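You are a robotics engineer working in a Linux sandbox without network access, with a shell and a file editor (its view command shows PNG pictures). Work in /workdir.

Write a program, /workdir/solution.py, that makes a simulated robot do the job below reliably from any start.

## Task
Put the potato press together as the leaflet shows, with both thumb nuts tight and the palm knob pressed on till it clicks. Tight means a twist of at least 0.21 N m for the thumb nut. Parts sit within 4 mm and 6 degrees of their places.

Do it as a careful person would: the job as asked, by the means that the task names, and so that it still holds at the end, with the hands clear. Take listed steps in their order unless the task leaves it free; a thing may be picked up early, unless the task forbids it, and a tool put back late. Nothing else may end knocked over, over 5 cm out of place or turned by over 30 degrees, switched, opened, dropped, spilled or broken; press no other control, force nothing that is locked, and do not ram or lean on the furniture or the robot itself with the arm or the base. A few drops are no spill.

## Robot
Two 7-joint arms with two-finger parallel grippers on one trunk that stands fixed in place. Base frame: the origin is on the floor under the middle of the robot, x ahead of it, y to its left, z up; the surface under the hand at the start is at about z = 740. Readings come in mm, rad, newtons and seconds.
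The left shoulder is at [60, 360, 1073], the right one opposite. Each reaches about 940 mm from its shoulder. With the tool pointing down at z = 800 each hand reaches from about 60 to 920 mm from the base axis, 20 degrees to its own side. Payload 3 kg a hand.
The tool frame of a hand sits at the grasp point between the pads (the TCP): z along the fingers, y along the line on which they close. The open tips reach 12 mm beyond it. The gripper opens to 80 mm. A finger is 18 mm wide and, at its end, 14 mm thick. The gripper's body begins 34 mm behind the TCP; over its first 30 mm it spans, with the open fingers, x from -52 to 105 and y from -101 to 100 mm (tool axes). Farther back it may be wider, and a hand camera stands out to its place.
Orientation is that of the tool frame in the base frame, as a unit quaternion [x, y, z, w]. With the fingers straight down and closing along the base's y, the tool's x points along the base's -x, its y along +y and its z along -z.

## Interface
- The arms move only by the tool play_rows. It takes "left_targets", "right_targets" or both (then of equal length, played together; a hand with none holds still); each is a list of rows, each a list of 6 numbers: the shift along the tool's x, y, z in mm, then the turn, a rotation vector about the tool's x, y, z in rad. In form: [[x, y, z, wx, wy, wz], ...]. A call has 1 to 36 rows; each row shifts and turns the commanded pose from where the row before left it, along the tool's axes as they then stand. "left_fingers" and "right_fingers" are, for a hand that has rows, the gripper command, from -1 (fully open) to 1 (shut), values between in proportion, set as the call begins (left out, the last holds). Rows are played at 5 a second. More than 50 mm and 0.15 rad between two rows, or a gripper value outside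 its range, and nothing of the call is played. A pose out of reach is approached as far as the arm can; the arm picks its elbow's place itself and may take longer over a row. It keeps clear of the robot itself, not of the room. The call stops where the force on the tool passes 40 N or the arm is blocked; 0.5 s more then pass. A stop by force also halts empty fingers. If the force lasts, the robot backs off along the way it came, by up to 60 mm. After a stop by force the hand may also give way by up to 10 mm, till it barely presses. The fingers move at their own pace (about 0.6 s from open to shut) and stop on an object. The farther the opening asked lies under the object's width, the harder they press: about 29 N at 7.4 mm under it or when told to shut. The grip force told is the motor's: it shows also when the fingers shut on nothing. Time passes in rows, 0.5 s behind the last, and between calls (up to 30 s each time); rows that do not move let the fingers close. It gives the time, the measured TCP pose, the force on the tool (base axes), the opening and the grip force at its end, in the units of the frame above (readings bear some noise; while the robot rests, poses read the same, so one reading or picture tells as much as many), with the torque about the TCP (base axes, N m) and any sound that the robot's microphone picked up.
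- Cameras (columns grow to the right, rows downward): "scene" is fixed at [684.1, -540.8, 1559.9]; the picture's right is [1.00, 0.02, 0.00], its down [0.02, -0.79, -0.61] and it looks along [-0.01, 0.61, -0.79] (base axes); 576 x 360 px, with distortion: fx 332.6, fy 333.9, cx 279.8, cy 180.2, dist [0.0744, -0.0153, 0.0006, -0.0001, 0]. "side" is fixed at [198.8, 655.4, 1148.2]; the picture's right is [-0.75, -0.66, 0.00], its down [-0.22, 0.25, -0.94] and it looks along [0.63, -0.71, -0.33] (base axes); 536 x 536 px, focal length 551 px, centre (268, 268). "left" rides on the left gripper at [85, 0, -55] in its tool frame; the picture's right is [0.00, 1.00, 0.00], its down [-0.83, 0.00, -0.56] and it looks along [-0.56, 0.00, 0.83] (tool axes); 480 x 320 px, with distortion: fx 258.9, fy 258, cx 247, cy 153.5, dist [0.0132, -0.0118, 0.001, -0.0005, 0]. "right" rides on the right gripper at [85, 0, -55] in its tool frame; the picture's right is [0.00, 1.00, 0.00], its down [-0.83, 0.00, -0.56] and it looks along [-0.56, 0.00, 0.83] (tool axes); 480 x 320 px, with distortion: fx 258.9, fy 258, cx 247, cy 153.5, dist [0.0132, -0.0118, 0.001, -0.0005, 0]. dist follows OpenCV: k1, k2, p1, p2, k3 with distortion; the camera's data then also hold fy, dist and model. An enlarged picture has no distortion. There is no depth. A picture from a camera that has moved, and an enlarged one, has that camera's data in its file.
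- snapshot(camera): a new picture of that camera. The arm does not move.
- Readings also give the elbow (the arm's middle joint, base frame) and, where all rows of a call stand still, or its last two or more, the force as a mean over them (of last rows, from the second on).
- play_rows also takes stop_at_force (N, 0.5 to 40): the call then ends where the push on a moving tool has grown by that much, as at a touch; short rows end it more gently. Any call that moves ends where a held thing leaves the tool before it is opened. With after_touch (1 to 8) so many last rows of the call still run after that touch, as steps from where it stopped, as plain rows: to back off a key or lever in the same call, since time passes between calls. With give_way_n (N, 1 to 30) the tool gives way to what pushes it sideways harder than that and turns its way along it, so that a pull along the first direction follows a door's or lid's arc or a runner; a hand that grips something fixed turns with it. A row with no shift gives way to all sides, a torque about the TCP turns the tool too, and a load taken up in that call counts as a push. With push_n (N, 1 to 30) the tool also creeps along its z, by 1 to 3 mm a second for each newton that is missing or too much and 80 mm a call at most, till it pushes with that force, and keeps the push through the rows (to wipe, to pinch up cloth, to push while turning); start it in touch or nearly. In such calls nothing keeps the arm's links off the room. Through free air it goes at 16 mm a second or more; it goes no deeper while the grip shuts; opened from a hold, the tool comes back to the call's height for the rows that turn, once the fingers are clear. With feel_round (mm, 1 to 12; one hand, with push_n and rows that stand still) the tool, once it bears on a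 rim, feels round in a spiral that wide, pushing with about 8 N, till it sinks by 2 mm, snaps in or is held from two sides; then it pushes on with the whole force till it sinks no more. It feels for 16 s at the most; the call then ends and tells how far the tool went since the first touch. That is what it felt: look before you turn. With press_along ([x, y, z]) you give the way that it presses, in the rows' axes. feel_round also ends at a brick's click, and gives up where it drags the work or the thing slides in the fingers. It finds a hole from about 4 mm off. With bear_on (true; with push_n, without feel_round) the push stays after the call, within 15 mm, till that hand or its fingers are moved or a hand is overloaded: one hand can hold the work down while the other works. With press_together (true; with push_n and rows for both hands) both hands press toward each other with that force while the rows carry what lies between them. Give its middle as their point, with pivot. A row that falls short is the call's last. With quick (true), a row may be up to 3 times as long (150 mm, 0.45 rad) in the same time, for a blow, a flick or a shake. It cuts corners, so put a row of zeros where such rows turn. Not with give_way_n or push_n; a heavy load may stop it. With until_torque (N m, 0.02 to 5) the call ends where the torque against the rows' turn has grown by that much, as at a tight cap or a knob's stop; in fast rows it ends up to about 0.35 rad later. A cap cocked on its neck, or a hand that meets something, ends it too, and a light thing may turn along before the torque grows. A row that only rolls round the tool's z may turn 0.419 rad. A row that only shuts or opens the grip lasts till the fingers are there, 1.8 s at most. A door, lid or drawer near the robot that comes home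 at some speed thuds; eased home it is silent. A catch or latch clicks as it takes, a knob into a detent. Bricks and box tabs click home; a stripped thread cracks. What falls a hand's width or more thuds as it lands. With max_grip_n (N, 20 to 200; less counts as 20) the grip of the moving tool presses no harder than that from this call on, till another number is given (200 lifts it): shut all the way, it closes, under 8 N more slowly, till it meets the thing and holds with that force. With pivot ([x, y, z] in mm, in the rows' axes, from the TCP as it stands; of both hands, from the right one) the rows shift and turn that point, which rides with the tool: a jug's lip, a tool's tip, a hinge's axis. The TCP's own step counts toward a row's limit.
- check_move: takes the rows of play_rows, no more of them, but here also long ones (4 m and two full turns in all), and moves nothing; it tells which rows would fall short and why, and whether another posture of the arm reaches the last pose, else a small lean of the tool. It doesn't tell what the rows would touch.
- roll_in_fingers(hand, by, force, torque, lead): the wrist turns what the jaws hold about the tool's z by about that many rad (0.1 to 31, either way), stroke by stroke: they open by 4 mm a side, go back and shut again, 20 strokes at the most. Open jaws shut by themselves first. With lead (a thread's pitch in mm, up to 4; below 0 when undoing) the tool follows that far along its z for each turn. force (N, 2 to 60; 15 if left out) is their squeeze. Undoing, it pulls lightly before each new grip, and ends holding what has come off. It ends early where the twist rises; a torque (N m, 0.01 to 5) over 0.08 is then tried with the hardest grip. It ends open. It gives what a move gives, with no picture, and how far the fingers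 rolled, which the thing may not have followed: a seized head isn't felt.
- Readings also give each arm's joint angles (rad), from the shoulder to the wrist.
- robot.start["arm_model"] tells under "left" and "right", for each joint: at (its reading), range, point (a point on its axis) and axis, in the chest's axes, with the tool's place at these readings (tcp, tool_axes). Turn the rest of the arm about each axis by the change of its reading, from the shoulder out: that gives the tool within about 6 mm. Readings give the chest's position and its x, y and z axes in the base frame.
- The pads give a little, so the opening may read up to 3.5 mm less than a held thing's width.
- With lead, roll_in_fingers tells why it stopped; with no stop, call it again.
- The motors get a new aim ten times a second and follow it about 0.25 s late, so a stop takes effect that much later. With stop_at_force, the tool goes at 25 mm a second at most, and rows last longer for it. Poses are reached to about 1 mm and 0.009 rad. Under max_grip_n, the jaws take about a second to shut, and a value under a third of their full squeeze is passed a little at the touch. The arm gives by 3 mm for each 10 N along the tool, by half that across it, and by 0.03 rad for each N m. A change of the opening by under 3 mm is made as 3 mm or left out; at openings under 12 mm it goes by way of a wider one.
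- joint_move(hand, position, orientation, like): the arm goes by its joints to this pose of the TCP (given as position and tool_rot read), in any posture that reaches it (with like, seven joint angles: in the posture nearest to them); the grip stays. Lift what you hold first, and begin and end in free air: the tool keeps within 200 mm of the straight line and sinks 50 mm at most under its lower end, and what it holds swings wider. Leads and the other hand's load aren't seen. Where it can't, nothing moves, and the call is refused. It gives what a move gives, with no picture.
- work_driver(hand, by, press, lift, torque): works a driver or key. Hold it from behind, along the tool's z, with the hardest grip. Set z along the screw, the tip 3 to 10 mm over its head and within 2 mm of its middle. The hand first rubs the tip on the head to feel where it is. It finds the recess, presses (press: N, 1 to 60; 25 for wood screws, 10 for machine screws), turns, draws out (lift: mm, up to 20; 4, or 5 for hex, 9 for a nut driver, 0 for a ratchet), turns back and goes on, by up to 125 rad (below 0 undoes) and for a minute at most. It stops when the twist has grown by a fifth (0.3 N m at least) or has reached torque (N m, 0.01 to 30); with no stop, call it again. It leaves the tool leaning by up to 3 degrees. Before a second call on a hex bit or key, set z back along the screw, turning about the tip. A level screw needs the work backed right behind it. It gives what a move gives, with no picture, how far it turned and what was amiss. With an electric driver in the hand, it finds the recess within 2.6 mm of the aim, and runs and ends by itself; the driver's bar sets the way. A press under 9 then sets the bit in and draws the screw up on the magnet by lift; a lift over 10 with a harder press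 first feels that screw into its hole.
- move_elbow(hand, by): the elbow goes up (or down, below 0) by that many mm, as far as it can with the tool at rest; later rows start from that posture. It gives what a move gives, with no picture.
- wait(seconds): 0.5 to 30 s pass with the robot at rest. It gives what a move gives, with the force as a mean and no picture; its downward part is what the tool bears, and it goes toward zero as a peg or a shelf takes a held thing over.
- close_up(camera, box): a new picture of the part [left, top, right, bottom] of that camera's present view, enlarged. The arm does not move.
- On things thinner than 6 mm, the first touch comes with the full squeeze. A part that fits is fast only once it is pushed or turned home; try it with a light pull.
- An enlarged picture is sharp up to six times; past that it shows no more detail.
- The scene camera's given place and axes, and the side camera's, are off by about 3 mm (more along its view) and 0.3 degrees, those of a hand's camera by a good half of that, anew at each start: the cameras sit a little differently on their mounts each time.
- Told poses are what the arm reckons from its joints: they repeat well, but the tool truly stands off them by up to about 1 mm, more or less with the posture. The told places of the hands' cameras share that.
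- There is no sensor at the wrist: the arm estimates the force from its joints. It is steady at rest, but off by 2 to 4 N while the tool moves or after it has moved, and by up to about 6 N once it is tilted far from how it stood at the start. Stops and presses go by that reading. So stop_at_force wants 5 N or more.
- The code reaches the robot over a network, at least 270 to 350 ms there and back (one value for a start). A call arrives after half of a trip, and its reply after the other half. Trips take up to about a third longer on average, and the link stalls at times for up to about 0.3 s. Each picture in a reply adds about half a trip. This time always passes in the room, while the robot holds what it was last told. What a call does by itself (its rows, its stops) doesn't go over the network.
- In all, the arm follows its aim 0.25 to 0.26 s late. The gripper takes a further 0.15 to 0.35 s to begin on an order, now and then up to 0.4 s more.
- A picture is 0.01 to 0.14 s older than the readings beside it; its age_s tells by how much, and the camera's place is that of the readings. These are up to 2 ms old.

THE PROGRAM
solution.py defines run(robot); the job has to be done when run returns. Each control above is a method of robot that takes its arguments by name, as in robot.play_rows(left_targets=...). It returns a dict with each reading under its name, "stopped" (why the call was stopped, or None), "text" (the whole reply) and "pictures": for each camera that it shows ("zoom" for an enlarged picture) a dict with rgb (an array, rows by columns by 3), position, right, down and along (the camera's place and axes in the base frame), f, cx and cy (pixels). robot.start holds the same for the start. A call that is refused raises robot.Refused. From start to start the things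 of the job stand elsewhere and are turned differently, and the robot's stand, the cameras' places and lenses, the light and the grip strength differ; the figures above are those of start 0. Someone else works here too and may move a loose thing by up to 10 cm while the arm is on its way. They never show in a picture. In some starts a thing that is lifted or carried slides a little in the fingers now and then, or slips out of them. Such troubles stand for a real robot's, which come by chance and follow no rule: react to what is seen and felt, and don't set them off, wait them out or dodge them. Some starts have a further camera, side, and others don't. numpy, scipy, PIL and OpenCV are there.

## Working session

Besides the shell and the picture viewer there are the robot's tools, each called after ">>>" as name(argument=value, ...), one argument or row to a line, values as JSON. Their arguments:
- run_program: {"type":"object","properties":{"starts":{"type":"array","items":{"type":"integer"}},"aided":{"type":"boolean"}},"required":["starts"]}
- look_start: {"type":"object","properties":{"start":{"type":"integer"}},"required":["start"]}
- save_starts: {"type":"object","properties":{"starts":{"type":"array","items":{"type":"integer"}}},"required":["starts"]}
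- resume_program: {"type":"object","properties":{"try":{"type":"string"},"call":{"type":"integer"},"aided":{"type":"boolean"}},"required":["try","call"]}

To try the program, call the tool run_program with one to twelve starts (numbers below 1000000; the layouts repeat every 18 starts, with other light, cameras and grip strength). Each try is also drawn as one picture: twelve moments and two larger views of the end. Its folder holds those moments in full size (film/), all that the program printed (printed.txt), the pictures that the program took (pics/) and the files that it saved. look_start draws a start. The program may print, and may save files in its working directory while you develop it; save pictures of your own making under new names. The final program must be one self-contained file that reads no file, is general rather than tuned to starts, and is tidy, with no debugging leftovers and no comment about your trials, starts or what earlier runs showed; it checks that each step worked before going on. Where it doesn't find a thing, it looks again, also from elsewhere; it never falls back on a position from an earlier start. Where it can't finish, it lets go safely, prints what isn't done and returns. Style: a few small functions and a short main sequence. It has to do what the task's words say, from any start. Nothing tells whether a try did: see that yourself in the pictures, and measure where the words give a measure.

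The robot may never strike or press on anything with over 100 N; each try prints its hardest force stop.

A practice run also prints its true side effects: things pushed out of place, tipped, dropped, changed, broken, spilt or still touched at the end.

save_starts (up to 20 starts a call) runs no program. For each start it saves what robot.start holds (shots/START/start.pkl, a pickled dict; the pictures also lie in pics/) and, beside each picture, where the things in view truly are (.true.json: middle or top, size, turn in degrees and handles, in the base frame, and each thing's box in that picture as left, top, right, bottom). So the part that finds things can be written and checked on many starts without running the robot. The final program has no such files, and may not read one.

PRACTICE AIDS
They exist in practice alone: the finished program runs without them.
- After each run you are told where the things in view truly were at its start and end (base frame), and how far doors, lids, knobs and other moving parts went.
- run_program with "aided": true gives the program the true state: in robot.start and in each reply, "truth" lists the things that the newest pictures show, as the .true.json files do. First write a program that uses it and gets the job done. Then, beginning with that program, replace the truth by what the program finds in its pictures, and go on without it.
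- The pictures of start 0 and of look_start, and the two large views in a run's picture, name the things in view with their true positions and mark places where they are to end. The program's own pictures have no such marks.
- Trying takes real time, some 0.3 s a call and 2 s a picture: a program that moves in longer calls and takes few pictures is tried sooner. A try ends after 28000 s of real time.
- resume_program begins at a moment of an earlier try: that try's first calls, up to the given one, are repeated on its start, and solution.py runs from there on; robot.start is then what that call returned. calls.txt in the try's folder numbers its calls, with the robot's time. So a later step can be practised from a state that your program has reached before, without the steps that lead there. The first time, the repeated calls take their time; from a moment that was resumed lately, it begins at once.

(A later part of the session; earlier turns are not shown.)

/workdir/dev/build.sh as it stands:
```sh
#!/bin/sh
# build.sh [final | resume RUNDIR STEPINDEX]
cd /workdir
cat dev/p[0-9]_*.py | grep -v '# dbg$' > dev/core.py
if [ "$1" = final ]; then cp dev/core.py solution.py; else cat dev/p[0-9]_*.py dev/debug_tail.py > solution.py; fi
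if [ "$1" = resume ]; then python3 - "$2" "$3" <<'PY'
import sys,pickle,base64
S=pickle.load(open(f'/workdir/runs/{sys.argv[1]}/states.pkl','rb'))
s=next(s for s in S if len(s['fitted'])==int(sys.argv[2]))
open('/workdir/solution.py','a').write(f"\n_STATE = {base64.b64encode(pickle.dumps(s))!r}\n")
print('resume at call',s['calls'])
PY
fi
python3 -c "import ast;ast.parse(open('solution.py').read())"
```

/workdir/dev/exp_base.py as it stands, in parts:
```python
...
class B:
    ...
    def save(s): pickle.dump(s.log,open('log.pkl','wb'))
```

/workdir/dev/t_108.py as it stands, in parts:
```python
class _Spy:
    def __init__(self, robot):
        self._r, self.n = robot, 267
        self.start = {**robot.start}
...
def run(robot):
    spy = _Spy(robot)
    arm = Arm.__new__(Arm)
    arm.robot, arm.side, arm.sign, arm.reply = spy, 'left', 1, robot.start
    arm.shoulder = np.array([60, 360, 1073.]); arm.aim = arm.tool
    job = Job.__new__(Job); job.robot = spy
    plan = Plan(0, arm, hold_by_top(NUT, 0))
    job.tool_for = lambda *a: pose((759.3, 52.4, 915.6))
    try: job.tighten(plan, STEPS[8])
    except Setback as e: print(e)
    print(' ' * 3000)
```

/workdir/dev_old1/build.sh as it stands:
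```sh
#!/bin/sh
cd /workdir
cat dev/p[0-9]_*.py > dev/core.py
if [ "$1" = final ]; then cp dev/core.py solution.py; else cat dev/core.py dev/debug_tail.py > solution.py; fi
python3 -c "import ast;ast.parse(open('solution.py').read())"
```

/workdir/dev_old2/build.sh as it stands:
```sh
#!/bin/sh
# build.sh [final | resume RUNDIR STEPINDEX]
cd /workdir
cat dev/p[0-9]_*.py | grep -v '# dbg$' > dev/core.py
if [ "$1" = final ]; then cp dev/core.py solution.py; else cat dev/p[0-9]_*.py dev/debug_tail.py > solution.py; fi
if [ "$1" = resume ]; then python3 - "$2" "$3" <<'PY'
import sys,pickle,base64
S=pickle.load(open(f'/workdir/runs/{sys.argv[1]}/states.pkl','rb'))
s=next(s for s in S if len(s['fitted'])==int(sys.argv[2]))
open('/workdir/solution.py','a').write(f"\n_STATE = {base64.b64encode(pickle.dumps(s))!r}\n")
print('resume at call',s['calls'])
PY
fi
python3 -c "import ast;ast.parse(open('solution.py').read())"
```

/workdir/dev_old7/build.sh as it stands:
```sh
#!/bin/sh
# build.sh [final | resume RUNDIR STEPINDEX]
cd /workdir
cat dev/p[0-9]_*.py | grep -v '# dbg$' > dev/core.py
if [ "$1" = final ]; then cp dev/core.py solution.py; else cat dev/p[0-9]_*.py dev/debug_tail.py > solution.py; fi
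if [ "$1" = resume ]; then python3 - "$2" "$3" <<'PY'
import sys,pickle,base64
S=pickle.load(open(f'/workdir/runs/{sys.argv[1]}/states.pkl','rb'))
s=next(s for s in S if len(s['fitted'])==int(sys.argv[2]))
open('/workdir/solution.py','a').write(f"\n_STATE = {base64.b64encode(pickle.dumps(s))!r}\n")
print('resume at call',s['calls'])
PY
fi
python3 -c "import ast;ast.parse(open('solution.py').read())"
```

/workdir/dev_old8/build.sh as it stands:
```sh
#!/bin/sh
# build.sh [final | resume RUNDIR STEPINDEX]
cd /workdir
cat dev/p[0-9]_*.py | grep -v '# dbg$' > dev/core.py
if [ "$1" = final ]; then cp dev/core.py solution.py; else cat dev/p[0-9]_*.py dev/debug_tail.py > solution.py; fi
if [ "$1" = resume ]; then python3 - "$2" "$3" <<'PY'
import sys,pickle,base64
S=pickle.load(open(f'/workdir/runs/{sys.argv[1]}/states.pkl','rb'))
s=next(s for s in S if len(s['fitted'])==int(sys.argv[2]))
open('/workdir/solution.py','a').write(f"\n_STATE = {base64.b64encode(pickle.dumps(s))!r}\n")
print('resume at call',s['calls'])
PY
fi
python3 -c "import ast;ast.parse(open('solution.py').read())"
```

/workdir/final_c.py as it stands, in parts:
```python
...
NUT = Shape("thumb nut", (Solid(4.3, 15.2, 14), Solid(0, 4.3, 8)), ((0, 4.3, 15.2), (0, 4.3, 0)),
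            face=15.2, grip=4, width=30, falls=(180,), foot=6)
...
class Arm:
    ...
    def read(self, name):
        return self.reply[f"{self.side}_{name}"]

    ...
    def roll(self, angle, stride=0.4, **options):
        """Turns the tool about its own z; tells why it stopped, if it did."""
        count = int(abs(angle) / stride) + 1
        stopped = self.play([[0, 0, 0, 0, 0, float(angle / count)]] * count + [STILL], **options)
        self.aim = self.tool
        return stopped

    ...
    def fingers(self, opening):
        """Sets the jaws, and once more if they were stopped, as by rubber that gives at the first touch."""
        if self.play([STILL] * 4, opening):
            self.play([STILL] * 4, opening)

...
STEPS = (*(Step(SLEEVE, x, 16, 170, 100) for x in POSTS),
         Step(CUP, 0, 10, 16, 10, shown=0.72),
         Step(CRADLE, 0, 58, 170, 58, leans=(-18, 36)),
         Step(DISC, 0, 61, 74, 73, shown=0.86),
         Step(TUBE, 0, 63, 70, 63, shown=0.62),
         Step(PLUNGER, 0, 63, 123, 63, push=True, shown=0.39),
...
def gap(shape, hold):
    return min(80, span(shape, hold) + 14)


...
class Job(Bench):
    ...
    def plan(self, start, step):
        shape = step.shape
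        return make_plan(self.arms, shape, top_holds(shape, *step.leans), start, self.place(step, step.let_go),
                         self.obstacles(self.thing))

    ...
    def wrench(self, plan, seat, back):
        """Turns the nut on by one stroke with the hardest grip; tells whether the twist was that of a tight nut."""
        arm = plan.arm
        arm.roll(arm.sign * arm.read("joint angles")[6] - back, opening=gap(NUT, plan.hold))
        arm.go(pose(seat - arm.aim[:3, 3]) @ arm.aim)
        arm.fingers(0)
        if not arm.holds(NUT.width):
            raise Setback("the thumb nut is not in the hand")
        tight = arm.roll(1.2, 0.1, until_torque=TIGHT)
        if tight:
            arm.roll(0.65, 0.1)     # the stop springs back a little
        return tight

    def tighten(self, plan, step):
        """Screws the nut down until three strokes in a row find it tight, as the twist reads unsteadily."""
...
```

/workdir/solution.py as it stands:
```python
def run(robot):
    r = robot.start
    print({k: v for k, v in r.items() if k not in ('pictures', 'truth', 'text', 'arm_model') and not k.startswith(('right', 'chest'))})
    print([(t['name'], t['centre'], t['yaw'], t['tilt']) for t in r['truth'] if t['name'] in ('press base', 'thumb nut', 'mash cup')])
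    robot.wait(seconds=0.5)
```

```bash
cd /workdir; cp final_c.py solution.py; cut -c1-900 runs/044_start108/printed.txt | head -30
```

```text
{'stopped': 'the twist at the wrist rose to the torque asked for', 'time': 927.2, 'left_position': [759.1, 52.1, 915.2], 'left_tool_rot': [0.892, 0.452, 0.001, 0.004], 'left_wrist_force': [-2.2, 2.4, -0.1], 'left_mean force': [-1.99, 2.47, -0.07], 'left_ft_torque': [-0.33, -0.26, 0.13], 'left_gripper_width': 44.9, 'left_finger_force': 0.1, 'left_joint angles': [0.197, 0.89, 0.34, 1.161, -0.288, 1.129, -1.662], 'left_elbow': [343.2, 275.0, 1211.1], 'fingers rolled': 2.967, 'strokes': 6}
[('press base', [755.0, -17.0, 825.0], -93.0, 0), ('mash cup', [754.0, -17.0, 769.0], 117.0, 0), ('thumb nut', [751.0, -87.0, 905.0], 75.0, 0), ('thumb nut', [759.0, 53.0, 905.0], 73.0, 0)]
274 play_rows 8 [0.0, 0.0, 0.0, 0.0, 0.0, -2.56] 929.6 [759.5, 52.3, 915.7] [-0.8, 1.4, -0.2] 0.07 44.9 [0.46, 0.86, -0.08, 1.17, 0.07, 1.1, 0.75] [([755.0, -17.0, 825.0], -93.0), ([759.0, 53.0, 905.0], 73.0)] None  
275 play_rows 2 [0.15, 0.17, 0.1, -0.0, 0.0, 0.0] 930.9 [759.4, 52.2, 915.4] [-1.0, 1.5, -0.1] 0.09 44.9 [0.46, 0.86, -0.08, 1.17, 0.07, 1.1, 0.74] [([755.0, -17.0, 825.0], -93.0), ([759.0, 53.0, 905.0], 73.0)] None  
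276 play_rows 4 [0.0, 0.0, 0.0, 0.0, 0.0, 0.0] 933.0 [759.4, 52.3, 915.4] [-1.2, 2.0, 0.2] 0.21 28.9 [0.46, 0.86, -0.08, 1.17, 0.07, 1.1, 0.75] [([755.0, -17.0, 825.0], -93.0), ([759.0, 53.0, 905.0], 73.0)] None  
277 play_rows 13 [0.0, 0.0, 0.0, 0.0, 0.0, 1.2] 934.1 [759.1, 52.2, 915.4] [-0.9, 1.2, 0.0] 0.17 29.2 [0.46, 0.86, -0.07, 1.17, 0.06, 1.11, 0.72] [([755.0, -17.0, 825.0], -93.0), ([759.0, 53.0, 905.0], 73.0)] stopped in row 2 (left hand): the torque grew by the amount asked; the commanded pose is now the measured one  
278 play_rows 8 [0.0, 0.0, 0.0, 0.0, 0.0, 0.65] 936.6 [759.1, 52.4, 915.4] [-2.2, 2.6, 1.0] 0.33 29.2 [0.39, 0.86, 0.04, 1.17, -0.03, 1.11, 0.12] [([755.0, -17.0, 825.0], -93.0), ([759.0, 53.0, 905.0], 72.0)] None  
279 play_rows 4 [0.0, 0.0, 0.0, 0.0, 0.0, -0.93] 938.2 [759.2, 52.3, 915.7] [-1.2, 1.6, 0.2] 0.18 44.2 [0.49, 0.86, -0.11, 1.17, 0.1, 1.11, 0.99] [([755.0, -17.0, 825.0], -93.0), ([759.0, 53.0, 905.0], 72.0)] None  
280 play_rows 2 [-0.14, 0.02, 0.1, 0.0, 0.0, -0.0] 939.5 [759.1, 52.1, 915.6] [-1.2, 1.6, 0.3] 0.18 44.2 [0.49, 0.86, -0.11, 1.17, 0.1, 1.11, 0.99] [([755.0, -17.0, 825.0], -93.0), ([759.0, 53.0, 905.0], 72.0)] None  
281 play_rows 4 [0.0, 0.0, 0.0, 0.0, 0.0, 0.0] 941.7 [759.1, 52.2, 915.6] [0.1, 1.2, 0.4] 0.14 29.1 [0.49, 0.86, -0.11, 1.16, 0.1, 1.11, 0.99] [([755.0, -17.0, 825.0], -93.0), ([759.0, 53.0, 905.0], 72.0)] None  
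282 play_rows 13 [0.0, 0.0, 0.0, 0.0, 0.0, 1.2] 943.2 [758.8, 52.0, 915.5] [-2.4, 1.3, 2.4] 0.32 28.6 [0.47, 0.87, -0.09, 1.15, 0.07, 1.12, 0.83] [([755.0, -17.0, 825.0], -93.0), ([759.0, 53.0, 905.0], 72.0)] stopped in row 4 (left hand): the torque grew by the amount asked; the commanded pose is now the measured one  
283 play_rows 8 [0.0, 0.0, 0.0, 0.0, 0.0, 0.65] 945.7 [758.2, 52.6, 915.4] [-0.5, 3.0, -0.3] 0.28 28.9 [0.4, 0.86, 0.02, 1.16, -0.02, 1.12, 0.23] [([755.0, -17.0, 825.0], -93.0), ([759.0, 53.0, 905.0], 71.0)] None  
284 play_rows 4 [0.0, 0.0, 0.0, 0.0, 0.0, -0.97] 947.5 [758.0, 51.2, 915.6] [-1.1, 0.5, 0.5] 0.1 43.9 [0.5, 0.87, -0.13, 1.16, 0.12, 1.12, 1.13] [([755.0, -17.0, 825.0], -93.0), ([759.0, 53.0, 905.0], 71.0)] None  
285 play_rows 2 [-1.77, -0.04, -0.0, -0.0, 0.0, -0.0] 948.7 [759.8, 53.1, 915.4] [-1.7, 0.4, 0.4] 0.27 43.9 [0.5, 0.87, -0.13, 1.15, 0.11, 1.12, 1.13] [([755.0, -17.0, 825.0], -93.0), ([759.0, 53.0, 905.0], 71.0)] None  
286 play_rows 4 [0.0, 0.0, 0.0, 0.0, 0.0, 0.0] 950.8 [759.8, 53.0, 915.6] [-1.2, 0.3, 0.5] 0.28 29.2 [0.5, 0.87, -0.13, 1.15, 0.11, 1.13, 1.13] [([755.0, -17.0, 825.0], -93.0), ([759.0, 53.0, 905.0], 71.0)] None  
287 play_rows 13 [0.0, 0.0, 0.0, 0.0, 0.0, 1.2] 953.0 [760.3, 52.9, 915.6] [-2.7, 0.7, 0.5] 0.23 28.6 [0.46, 0.87, -0.08, 1.14, 0.06, 1.13, 0.82] [([755.0, -17.0, 825.0], -93.0), ([759.0, 53.0, 905.0], 71.0)] stopped in row 5 (left hand): the torque grew by the amount asked; the commanded pose is now the measured one  
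288 play_rows 8 [0.0, 0.0, 0.0, 0.0, 0.0, 0.65] 955.5 [760.2, 52.1, 915.7] [-2.4, -0.1, -0.7] 0.46 29.1 [0.39, 0.87, 0.03, 1.15, -0.03, 1.13, 0.21] [([755.0, -17.0, 825.0], -93.0), ([759.0, 53.0, 905.0], 71.0)] None  
['stopped in row 2 (left hand): the torque grew by the amount asked; the commanded pose is now the measured one', 'stopped in row 4 (left hand): the torque grew by the amount asked; the commanded pose is now the measured one', 'stopped in row 5 (left hand): the torque grew by the amount asked; the commanded pose is now the measured one']
                                                                                                                                                                                                                                                                                                                                                                                                                                                                                                                                                                                                                                                                                                                                                                                                                                                                                                                                    
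```

```bash
cd /workdir; cat > solution.py <<'E'
def run(robot):
    r = robot.start
    print({k: v for k, v in r.items() if k not in ('pictures', 'truth', 'text', 'arm_model') and not k.startswith(('right', 'chest'))})
    print([(t['name'], t['centre'], t['yaw'], t['tilt']) for t in r['truth'] if t['name'] in ('press base', 'thumb nut', 'mash cup')])
    robot.wait(seconds=0.5)
E
for s in 107 108 109 110 111 113 114 115 116; do echo == $s; awk '{d=$2-p; p=$2} $4=="roll_in_fingers"{printf "\n  R%d(%.0f)", $1,d; n=15; next} n>0{printf "%s%.1f", (n%5==0?" | ":" "), d; n--} END{print ""}' runs/041_start$s/calls.txt | grep '|.*|.*|'; done
```

```text
== 107
  R248(34) | 1.2 1.2 2.0 1.5 2.4 | 1.6 1.3 2.0 2.1 2.4 | 1.7 1.2 2.1 1.4 2.5
  R312(62) | 3.4 1.2 2.2 1.1 2.5 | 1.5 1.3 2.0 1.3 2.4 | 1.6 1.3 2.0 1.6 2.3
== 108
  R218(35) | 1.2 1.3 2.2 2.2 2.5 | 1.6 1.2 2.3 1.2 2.5 | 1.6 1.3 2.0 1.3 2.4
  R273(37) | 2.4 1.3 2.1 1.2 2.4 | 1.7 1.2 2.1 1.5 2.5 | 1.2 1.5 2.2 1.5 2.4
  R330(56) | 1.9 1.2 2.5 1.3 2.4 | 1.7 1.2 2.1 1.2 2.5 | 1.6 1.3 2.2 1.2 2.5
== 109
  R249(26) | 1.2 1.2 2.0 1.1 2.4 | 1.7 1.1 2.0 1.1 2.4 | 1.6 1.2 2.0 1.3 2.4
  R309(15) | 1.6 1.2 2.0 1.1 2.4 | 1.6 1.2 2.0 1.4 2.4 | 1.7 1.2 2.0 1.2 2.4
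== 110
  R263(38) | 1.4 1.2 2.1 1.2 2.5 | 1.6 1.3 2.0 1.2 2.5 | 1.7 1.2 2.1 1.1 2.5
  R315(47) | 2.5 1.2 2.1 1.2 2.5 | 1.6 1.3 2.1 1.4 2.5 | 1.7 1.3 2.0 1.3 2.4
== 111
  R268(33) | 1.2 1.2 2.0 2.3 2.5 | 1.6 1.2 2.0 1.2 2.4 | 1.6 1.3 2.0 1.3 2.4
  R317(35) | 1.9 1.2 2.2 2.2 2.4 | 1.7 1.2 2.0 1.4 2.4 | 1.7 1.2 1.8 1.8 2.4
== 113
  R235(37) | 1.3 1.2 2.1 1.2 2.4 | 1.6 1.3 2.1 1.2 2.5 | 1.6 1.3 2.2 1.2 2.4
  R284(46) | 1.5 1.3 2.3 1.4 2.4 | 1.7 1.2 2.1 1.2 2.5 | 1.7 1.2 2.1 1.4 2.4
== 114
  R339(36) | 1.2 1.2 1.9 1.1 2.4 | 1.4 1.2 2.0 1.1 2.4 | 1.6 1.2 2.0 1.2 2.4
  R399(15) | 1.6 1.2 2.0 1.1 2.4 | 1.6 1.2 2.0 1.2 2.4 | 1.6 1.2 2.0 1.3 2.4
== 115
  R213(36) | 1.3 1.2 2.1 2.1 2.4 | 1.7 1.2 2.1 1.2 2.4 | 1.6 1.3 2.2 1.2 2.5
  R251(36) | 2.1 1.2 2.2 1.2 2.5 | 1.7 1.2 2.1 1.4 2.5 | 1.6 1.3 2.1 2.4 2.5
== 116
  R220(52) | 2.4 1.3 2.0 1.9 2.4 | 1.9 1.2 2.1 1.2 2.5 | 1.7 1.2 2.1 1.2 2.4
  R269(58) | 1.5 1.2 2.1 1.6 2.4 | 1.7 1.3 2.3 1.5 2.5 | 1.6 1.3 2.1 2.0 2.5
```

>>> resume_program(
  try="041_start108",
  call=284,
  aided=true,
)

```text
start 108: the program ran to its end; ended at 948 s after 1 calls; force stops 1, the hardest at 241 N; side effects: none; picture: runs/045_start108/film.png
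truly, at the start (base frame, mm): press base middle [756.0, -17.0, 825.0], turned -93.0 degrees; mash cup middle [918.0, 254.0, 759.0], turned 116.0 degrees; spacer sleeve middle [826.0, 310.0, 761.0], turned -58.0 degrees; spacer sleeve middle [778.0, 251.0, 761.0], turned -17.0 degrees; hopper cradle middle [640.0, -5.0, 746.0], turned -92.0 degrees; ricing disc middle [679.0, 180.0, 761.0], turned -100.0 degrees; hopper tube middle [734.0, 335.0, 770.0], turned 166.0 degrees; press plunger middle [558.0, 280.0, 797.0], turned -28.0 degrees; bridge bar middle [539.0, 81.0, 746.0], turned -70.0 degrees; buffer ring middle [764.0, -192.0, 744.0], turned 172.0 degrees; thumb nut middle [555.0, -126.0, 747.0], turned 96.0 degrees; thumb nut middle [589.0, -263.0, 747.0], turned 53.0 degrees; palm knob middle [683.0, -296.0, 752.0], turned -140.0 degrees; disc rest middle [679.0, 180.0, 750.0], turned -100.0 degrees; rack rod middle [695.0, 413.0, 762.0], turned 0.0 degrees; rack rod middle [695.0, 446.0, 762.0], turned 0.0 degrees
truly, at the end (base frame, mm): press base middle [765.0, -9.0, 825.0], turned -85.0 degrees; mash cup middle [765.0, -6.0, 773.0], turned 125.0 degrees; spacer sleeve middle [760.0, 60.0, 777.0], turned -83.0 degrees; spacer sleeve middle [772.0, -79.0, 777.0], turned -108.0 degrees; hopper cradle middle [766.0, -9.0, 804.0], turned -85.0 degrees; hopper tube middle [767.0, -9.0, 834.0], turned 129.0 degrees; press plunger middle [767.0, -9.0, 861.0], turned -35.0 degrees; bridge bar middle [766.0, -10.0, 892.0], turned -85.0 degrees; buffer ring middle [764.0, -192.0, 744.0], turned 172.0 degrees; thumb nut middle [771.0, -79.0, 905.0], turned 95.0 degrees; thumb nut middle [759.0, 60.0, 905.0], turned 6.0 degrees; palm knob middle [683.0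, -296.0, 752.0], turned -140.0 degrees; press leaflet middle [936.0, -20.0, 873.0], turned -90.0 degrees; disc rest middle [679.0, 180.0, 750.0], turned -100.0 degrees; rack rod middle [695.0, 413.0, 762.0], turned 0.0 degrees
{'stopped': 'stopped in row 2 (left hand): the force on the tool passed its limit at 241 N (the readings are from after the stop); the commanded pose is now the measured one', 'time': 946.8, 'left_position': [779.6, 40.3, 950.0], 'left_tool_rot': [0.014, 0.998, -0.022, 0.052], 'left_wrist_force': [-0.7, 0.6, 0.3], 'left_ft_torque': [-0.15, -0.22, 0.23], 'left_gripper_width': 70.0, 'left_finger_force': 0.0, 'left_joint angles': [0.419, 0.845, -0.002, 1.131, 0.002, 1.052, 0.389], 'left_elbow': [326.0, 242.1, 1221.2], "left joints allow a turn about the tool's z of": [4.363, -1.92], 'stops so far': '1, the hardest at 241 N', 'stopped in row 2 (left hand)': 'the force on the tool passed its limit at 241 N (the readings are from after the stop); the commanded pose is now the measured one'}
[('press base', [765.0, -9.0, 825.0], -85.0, 0), ('mash cup', [765.0, -6.0, 773.0], 125.0, 8), ('thumb nut', [771.0, -79.0, 905.0], 95.0, 0), ('thumb nut', [759.0, 60.0, 905.0], 6.0, 0)]
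```

```bash
cd /workdir; cp final_c.py solution.py; cut -c1-1200 runs/045_start108/printed.txt | head; sed -n 30,48p runs/041_start117/calls.txt; ls runs/041_start117/pics | sed -n 34,60p | tr '\n' ' '
```

```text
{'stopped': 'stopped in row 2 (left hand): the force on the tool passed its limit at 241 N (the readings are from after the stop); the commanded pose is now the measured one', 'time': 946.8, 'left_position': [779.6, 40.3, 950.0], 'left_tool_rot': [0.014, 0.998, -0.022, 0.052], 'left_wrist_force': [-0.7, 0.6, 0.3], 'left_ft_torque': [-0.15, -0.22, 0.23], 'left_gripper_width': 70.0, 'left_finger_force': 0.0, 'left_joint angles': [0.419, 0.845, -0.002, 1.131, 0.002, 1.052, 0.389], 'left_elbow': [326.0, 242.1, 1221.2], "left joints allow a turn about the tool's z of": [4.363, -1.92], 'stops so far': '1, the hardest at 241 N', 'stopped in row 2 (left hand)': 'the force on the tool passed its limit at 241 N (the readings are from after the stop); the commanded pose is now the measured one'}
[('press base', [765.0, -9.0, 825.0], -85.0, 0), ('mash cup', [765.0, -6.0, 773.0], 125.0, 8), ('thumb nut', [771.0, -79.0, 905.0], 95.0, 0), ('thumb nut', [759.0, 60.0, 905.0], 6.0, 0)]
30 76.9 s play_rows
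31 77.3 s snapshot
32 108.8 s play_rows
33 111.9 s joint_move
34 119.4 s play_rows
35 119.7 s close_up
36 121.4 s play_rows
37 123.5 s play_rows
38 125.5 s play_rows
39 125.9 s close_up
40 128.5 s play_rows
41 130.3 s play_rows
42 132.3 s play_rows
43 134.0 s play_rows
44 140.3 s play_rows
45 140.6 s snapshot
46 144.2 s play_rows
47 144.5 s snapshot
48 148.5 s play_rows
039_left.png 042_left.json 042_left.png 048_zoom.json 048_zoom.png 052_zoom.json 052_zoom.png 060_right.json 060_right.png 063_right.json 063_right.png 065_right.json 065_right.png 068_right.json 068_right.png 071_left.json 071_left.png 074_left.json 074_left.png 076_left.json 076_left.png 078_left.json 078_left.png 082_zoom.json 082_zoom.png 084_zoom.json 084_zoom.png 
```

```bash
cd /workdir; python3 - <<'E'
s=open('dev/t_108.py').read()
s=s.replace("robot, 267","robot, 283")
a=s.replace("""    try: job.tighten(plan, STEPS[8])
""","""    print(robot.start['left_position'], robot.start['left_wrist_force'], robot.start['left_gripper_width'], robot.start['left_ft_torque'], robot.start['left_joint angles'])
    try: arm.roll(arm.read("joint angles")[6] - 1.2, opening=44)
""")
b=s.replace("""    try: job.tighten(plan, STEPS[8])
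""","""    try:
        arm.fingers(44); arm.roll(arm.read("joint angles")[6] - 1.2)
""")
open('dev/t_108c.py','w').write(a); open('dev/t_108d.py','w').write(b)
E
cat final_c.py dev/t_108c.py > solution.py
```

```text
(no output)
```

>>> resume_program(
  try="041_start108",
  call=283,
  aided=true,
)

```text
start 108: the program ran to its end; ended at 947 s after 1 calls; force stops 0; side effects: none; picture: runs/046_start108/film.png
truly, at the start (base frame, mm): press base middle [756.0, -17.0, 825.0], turned -93.0 degrees; mash cup middle [918.0, 254.0, 759.0], turned 116.0 degrees; spacer sleeve middle [826.0, 310.0, 761.0], turned -58.0 degrees; spacer sleeve middle [778.0, 251.0, 761.0], turned -17.0 degrees; hopper cradle middle [640.0, -5.0, 746.0], turned -92.0 degrees; ricing disc middle [679.0, 180.0, 761.0], turned -100.0 degrees; hopper tube middle [734.0, 335.0, 770.0], turned 166.0 degrees; press plunger middle [558.0, 280.0, 797.0], turned -28.0 degrees; bridge bar middle [539.0, 81.0, 746.0], turned -70.0 degrees; buffer ring middle [764.0, -192.0, 744.0], turned 172.0 degrees; thumb nut middle [555.0, -126.0, 747.0], turned 96.0 degrees; thumb nut middle [589.0, -263.0, 747.0], turned 53.0 degrees; palm knob middle [683.0, -296.0, 752.0], turned -140.0 degrees; disc rest middle [679.0, 180.0, 750.0], turned -100.0 degrees; rack rod middle [695.0, 413.0, 762.0], turned 0.0 degrees; rack rod middle [695.0, 446.0, 762.0], turned 0.0 degrees
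truly, at the end (base frame, mm): press base middle [756.0, -17.0, 825.0], turned -93.0 degrees; mash cup middle [755.0, -17.0, 769.0], turned 117.0 degrees; spacer sleeve middle [759.0, 53.0, 777.0], turned -77.0 degrees; spacer sleeve middle [751.0, -87.0, 777.0], turned -118.0 degrees; hopper cradle middle [756.0, -17.0, 804.0], turned -93.0 degrees; hopper tube middle [757.0, -16.0, 833.0], turned 118.0 degrees; press plunger middle [757.0, -17.0, 861.0], turned -45.0 degrees; bridge bar middle [756.0, -16.0, 892.0], turned -93.0 degrees; buffer ring middle [764.0, -192.0, 744.0], turned 172.0 degrees; thumb nut middle [751.0, -87.0, 905.0], turned 74.0 degrees; thumb nut middle [760.0, 53.0, 905.0], turned 78.0 degrees; palm knob middle [683.0, -296.0, 752.0], turned -140.0 degrees; press leaflet middle [936.0, -20.0, 873.0], turned -90.0 degrees; disc rest middle [679.0, 180.0, 750.0], turned -100.0 degrees; rack rod middle [695.0, 413.0, 762.0], turned 0.0 degrees; rack rod middle [695.0, 446.0, 762.0], turned 0.0 degrees
```

```bash
cd /workdir; cut -c1-600 runs/046_start108/printed.txt | head -4; cat final_c.py dev/t_108d.py > solution.py
```

```text
[759.0, 52.5, 913.4] [-1.5, 3.6, -0.2] 29.1 [-0.06, -0.28, 0.53] [0.396, 0.859, 0.028, 1.175, -0.021, 1.1, 0.218]
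284 play_rows 4 [0.0, 0.0, 0.0, 0.0, 0.0, -0.98] 947.2 [759.0, 52.0, 913.7] [-2.2, 0.7, 0.5] 0.15 44.1 [0.5, 0.86, -0.13, 1.18, 0.12, 1.1, 1.14] [([756.0, -17.0, 825.0], -93.0), ([760.0, 53.0, 905.0], 78.0)] None  
                                                                                                                                                                                                                                                                                                                                                                                                                                                                                                                                                                                                                        
```

>>> resume_program(
  try="041_start108",
  call=283,
  aided=true,
)

```text
start 108: the program ran to its end; ended at 949 s after 2 calls; force stops 0; side effects: none; picture: runs/047_start108/film.png
truly, at the start (base frame, mm): press base middle [756.0, -17.0, 825.0], turned -93.0 degrees; mash cup middle [918.0, 254.0, 759.0], turned 116.0 degrees; spacer sleeve middle [826.0, 310.0, 761.0], turned -58.0 degrees; spacer sleeve middle [778.0, 251.0, 761.0], turned -17.0 degrees; hopper cradle middle [640.0, -5.0, 746.0], turned -92.0 degrees; ricing disc middle [679.0, 180.0, 761.0], turned -100.0 degrees; hopper tube middle [734.0, 335.0, 770.0], turned 166.0 degrees; press plunger middle [558.0, 280.0, 797.0], turned -28.0 degrees; bridge bar middle [539.0, 81.0, 746.0], turned -70.0 degrees; buffer ring middle [764.0, -192.0, 744.0], turned 172.0 degrees; thumb nut middle [555.0, -126.0, 747.0], turned 96.0 degrees; thumb nut middle [589.0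, -263.0, 747.0], turned 53.0 degrees; palm knob middle [683.0, -296.0, 752.0], turned -140.0 degrees; disc rest middle [679.0, 180.0, 750.0], turned -100.0 degrees; rack rod middle [695.0, 413.0, 762.0], turned 0.0 degrees; rack rod middle [695.0, 446.0, 762.0], turned 0.0 degrees
truly, at the end (base frame, mm): press base middle [756.0, -17.0, 825.0], turned -93.0 degrees; mash cup middle [755.0, -17.0, 769.0], turned 117.0 degrees; spacer sleeve middle [759.0, 53.0, 777.0], turned -77.0 degrees; spacer sleeve middle [751.0, -87.0, 777.0], turned -118.0 degrees; hopper cradle middle [756.0, -17.0, 804.0], turned -93.0 degrees; ricing disc middle [757.0, -18.0, 802.0], turned -113.0 degrees; hopper tube middle [757.0, -16.0, 833.0], turned 118.0 degrees; press plunger middle [757.0, -17.0, 861.0], turned -45.0 degrees; bridge bar middle [756.0, -16.0, 892.0], turned -93.0 degrees; buffer ring middle [764.0, -192.0, 744.0], turned 172.0 degrees; thumb nut middle [751.0, -87.0, 905.0], turned 74.0 degrees; thumb nut middle [760.0, 53.0, 905.0], turned 70.0 degrees; palm knob middle [683.0, -296.0, 752.0], turned -140.0 degrees; press leaflet middle [936.0, -20.0, 873.0], turned -90.0 degrees; disc rest middle [679.0, 180.0, 750.0], turned -100.0 degrees; rack rod middle [695.0, 413.0, 762.0], turned 0.0 degrees
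```

```bash
cd /workdir; cut -c1-600 runs/047_start108/printed.txt | head -4; cp final_c.py solution.py; python3 - <<'E'
from PIL import Image
ims=[Image.open(f'/workdir/runs/041_start117/pics/{n}.png').convert('RGB').resize((480,320)) for n in ('000_scene','048_zoom','052_zoom','065_right','068_right','078_left')]
S=Image.new('RGB',(1440,640))
for i,m in enumerate(ims): S.paste(m,(480*(i%3),320*(i//3)))
S.save('/tmp/s117.png')
E
```

```text
284 play_rows 4 [0.0, 0.0, 0.0, 0.0, 0.0, 0.0] 947.6 [758.4, 51.8, 913.4] [-1.7, 0.9, -0.3] 0.14 44.1 [0.4, 0.86, 0.03, 1.18, -0.02, 1.1, 0.22] [([756.0, -17.0, 825.0], -93.0), ([760.0, 53.0, 905.0], 70.0)] None  
285 play_rows 4 [0.0, 0.0, 0.0, 0.0, 0.0, -0.98] 949.3 [758.4, 51.8, 913.4] [-1.0, 1.7, 0.3] 0.21 44.1 [0.5, 0.86, -0.13, 1.18, 0.12, 1.09, 1.14] [([756.0, -17.0, 825.0], -93.0), ([760.0, 53.0, 905.0], 70.0)] None  
                                                                                                                                                                                                                                                                                                                                                                                                                                                                                                                                                                                                                        
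```

View /tmp/s117.png

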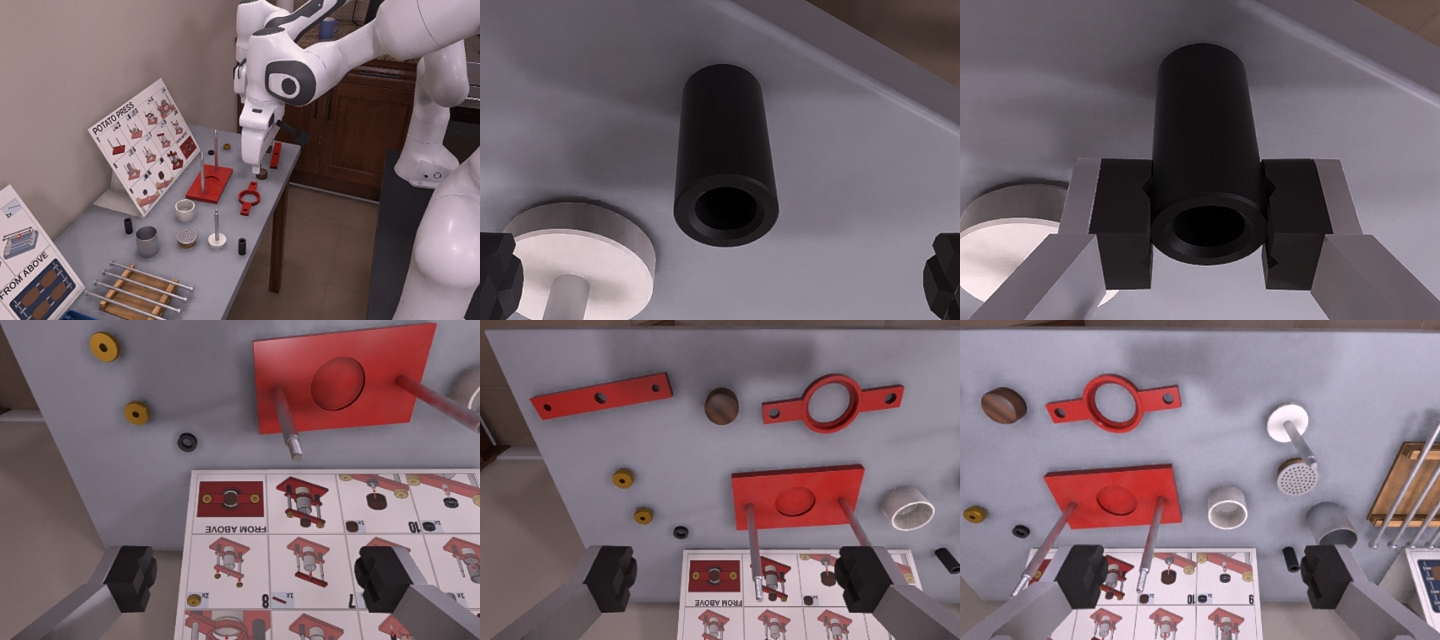

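```bash
cd /workdir; python3 - <<'E'
import glob
def sub(a,b):
    hits=[f for f in glob.glob('dev/p[0-9]_*.py') if a in open(f).read()]
    assert len(hits)==1,(a,hits)
    s=open(hits[0]).read(); assert s.count(a)==1
    open(hits[0],'w').write(s.replace(a,b))
sub("""        arm.roll(arm.sign * arm.read("joint angles")[6] - back, opening=gap(NUT, plan.hold))
""","""        arm.fingers(gap(NUT, plan.hold))    # the jaws lag the wrist, so they open before it goes back
        arm.roll(arm.sign * arm.read("joint angles")[6] - back)
""")
E
dev/build.sh final; cp solution.py final_d.py; diff final_c.py solution.py; grep -n 'opening=' solution.py; awk 'length>120{print FILENAME": "FNR}' solution.py; python3 -c "import solution"
```

```text
1295c1295,1296
<         arm.roll(arm.sign * arm.read("joint angles")[6] - back, opening=gap(NUT, plan.hold))
---
>         arm.fingers(gap(NUT, plan.hold))    # the jaws lag the wrist, so they open before it goes back
>         arm.roll(arm.sign * arm.read("joint angles")[6] - back)
634:    def play(self, rows, opening=None, **options):
721:                rest=3, opening=opening)
1097:        arm.go(poised(thing, tool), opening=opening, rest=2)
1218:        taker.move(tool @ up(shape.grip - shape.height - 10), opening=gap(shape, hold), rest=2)
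```

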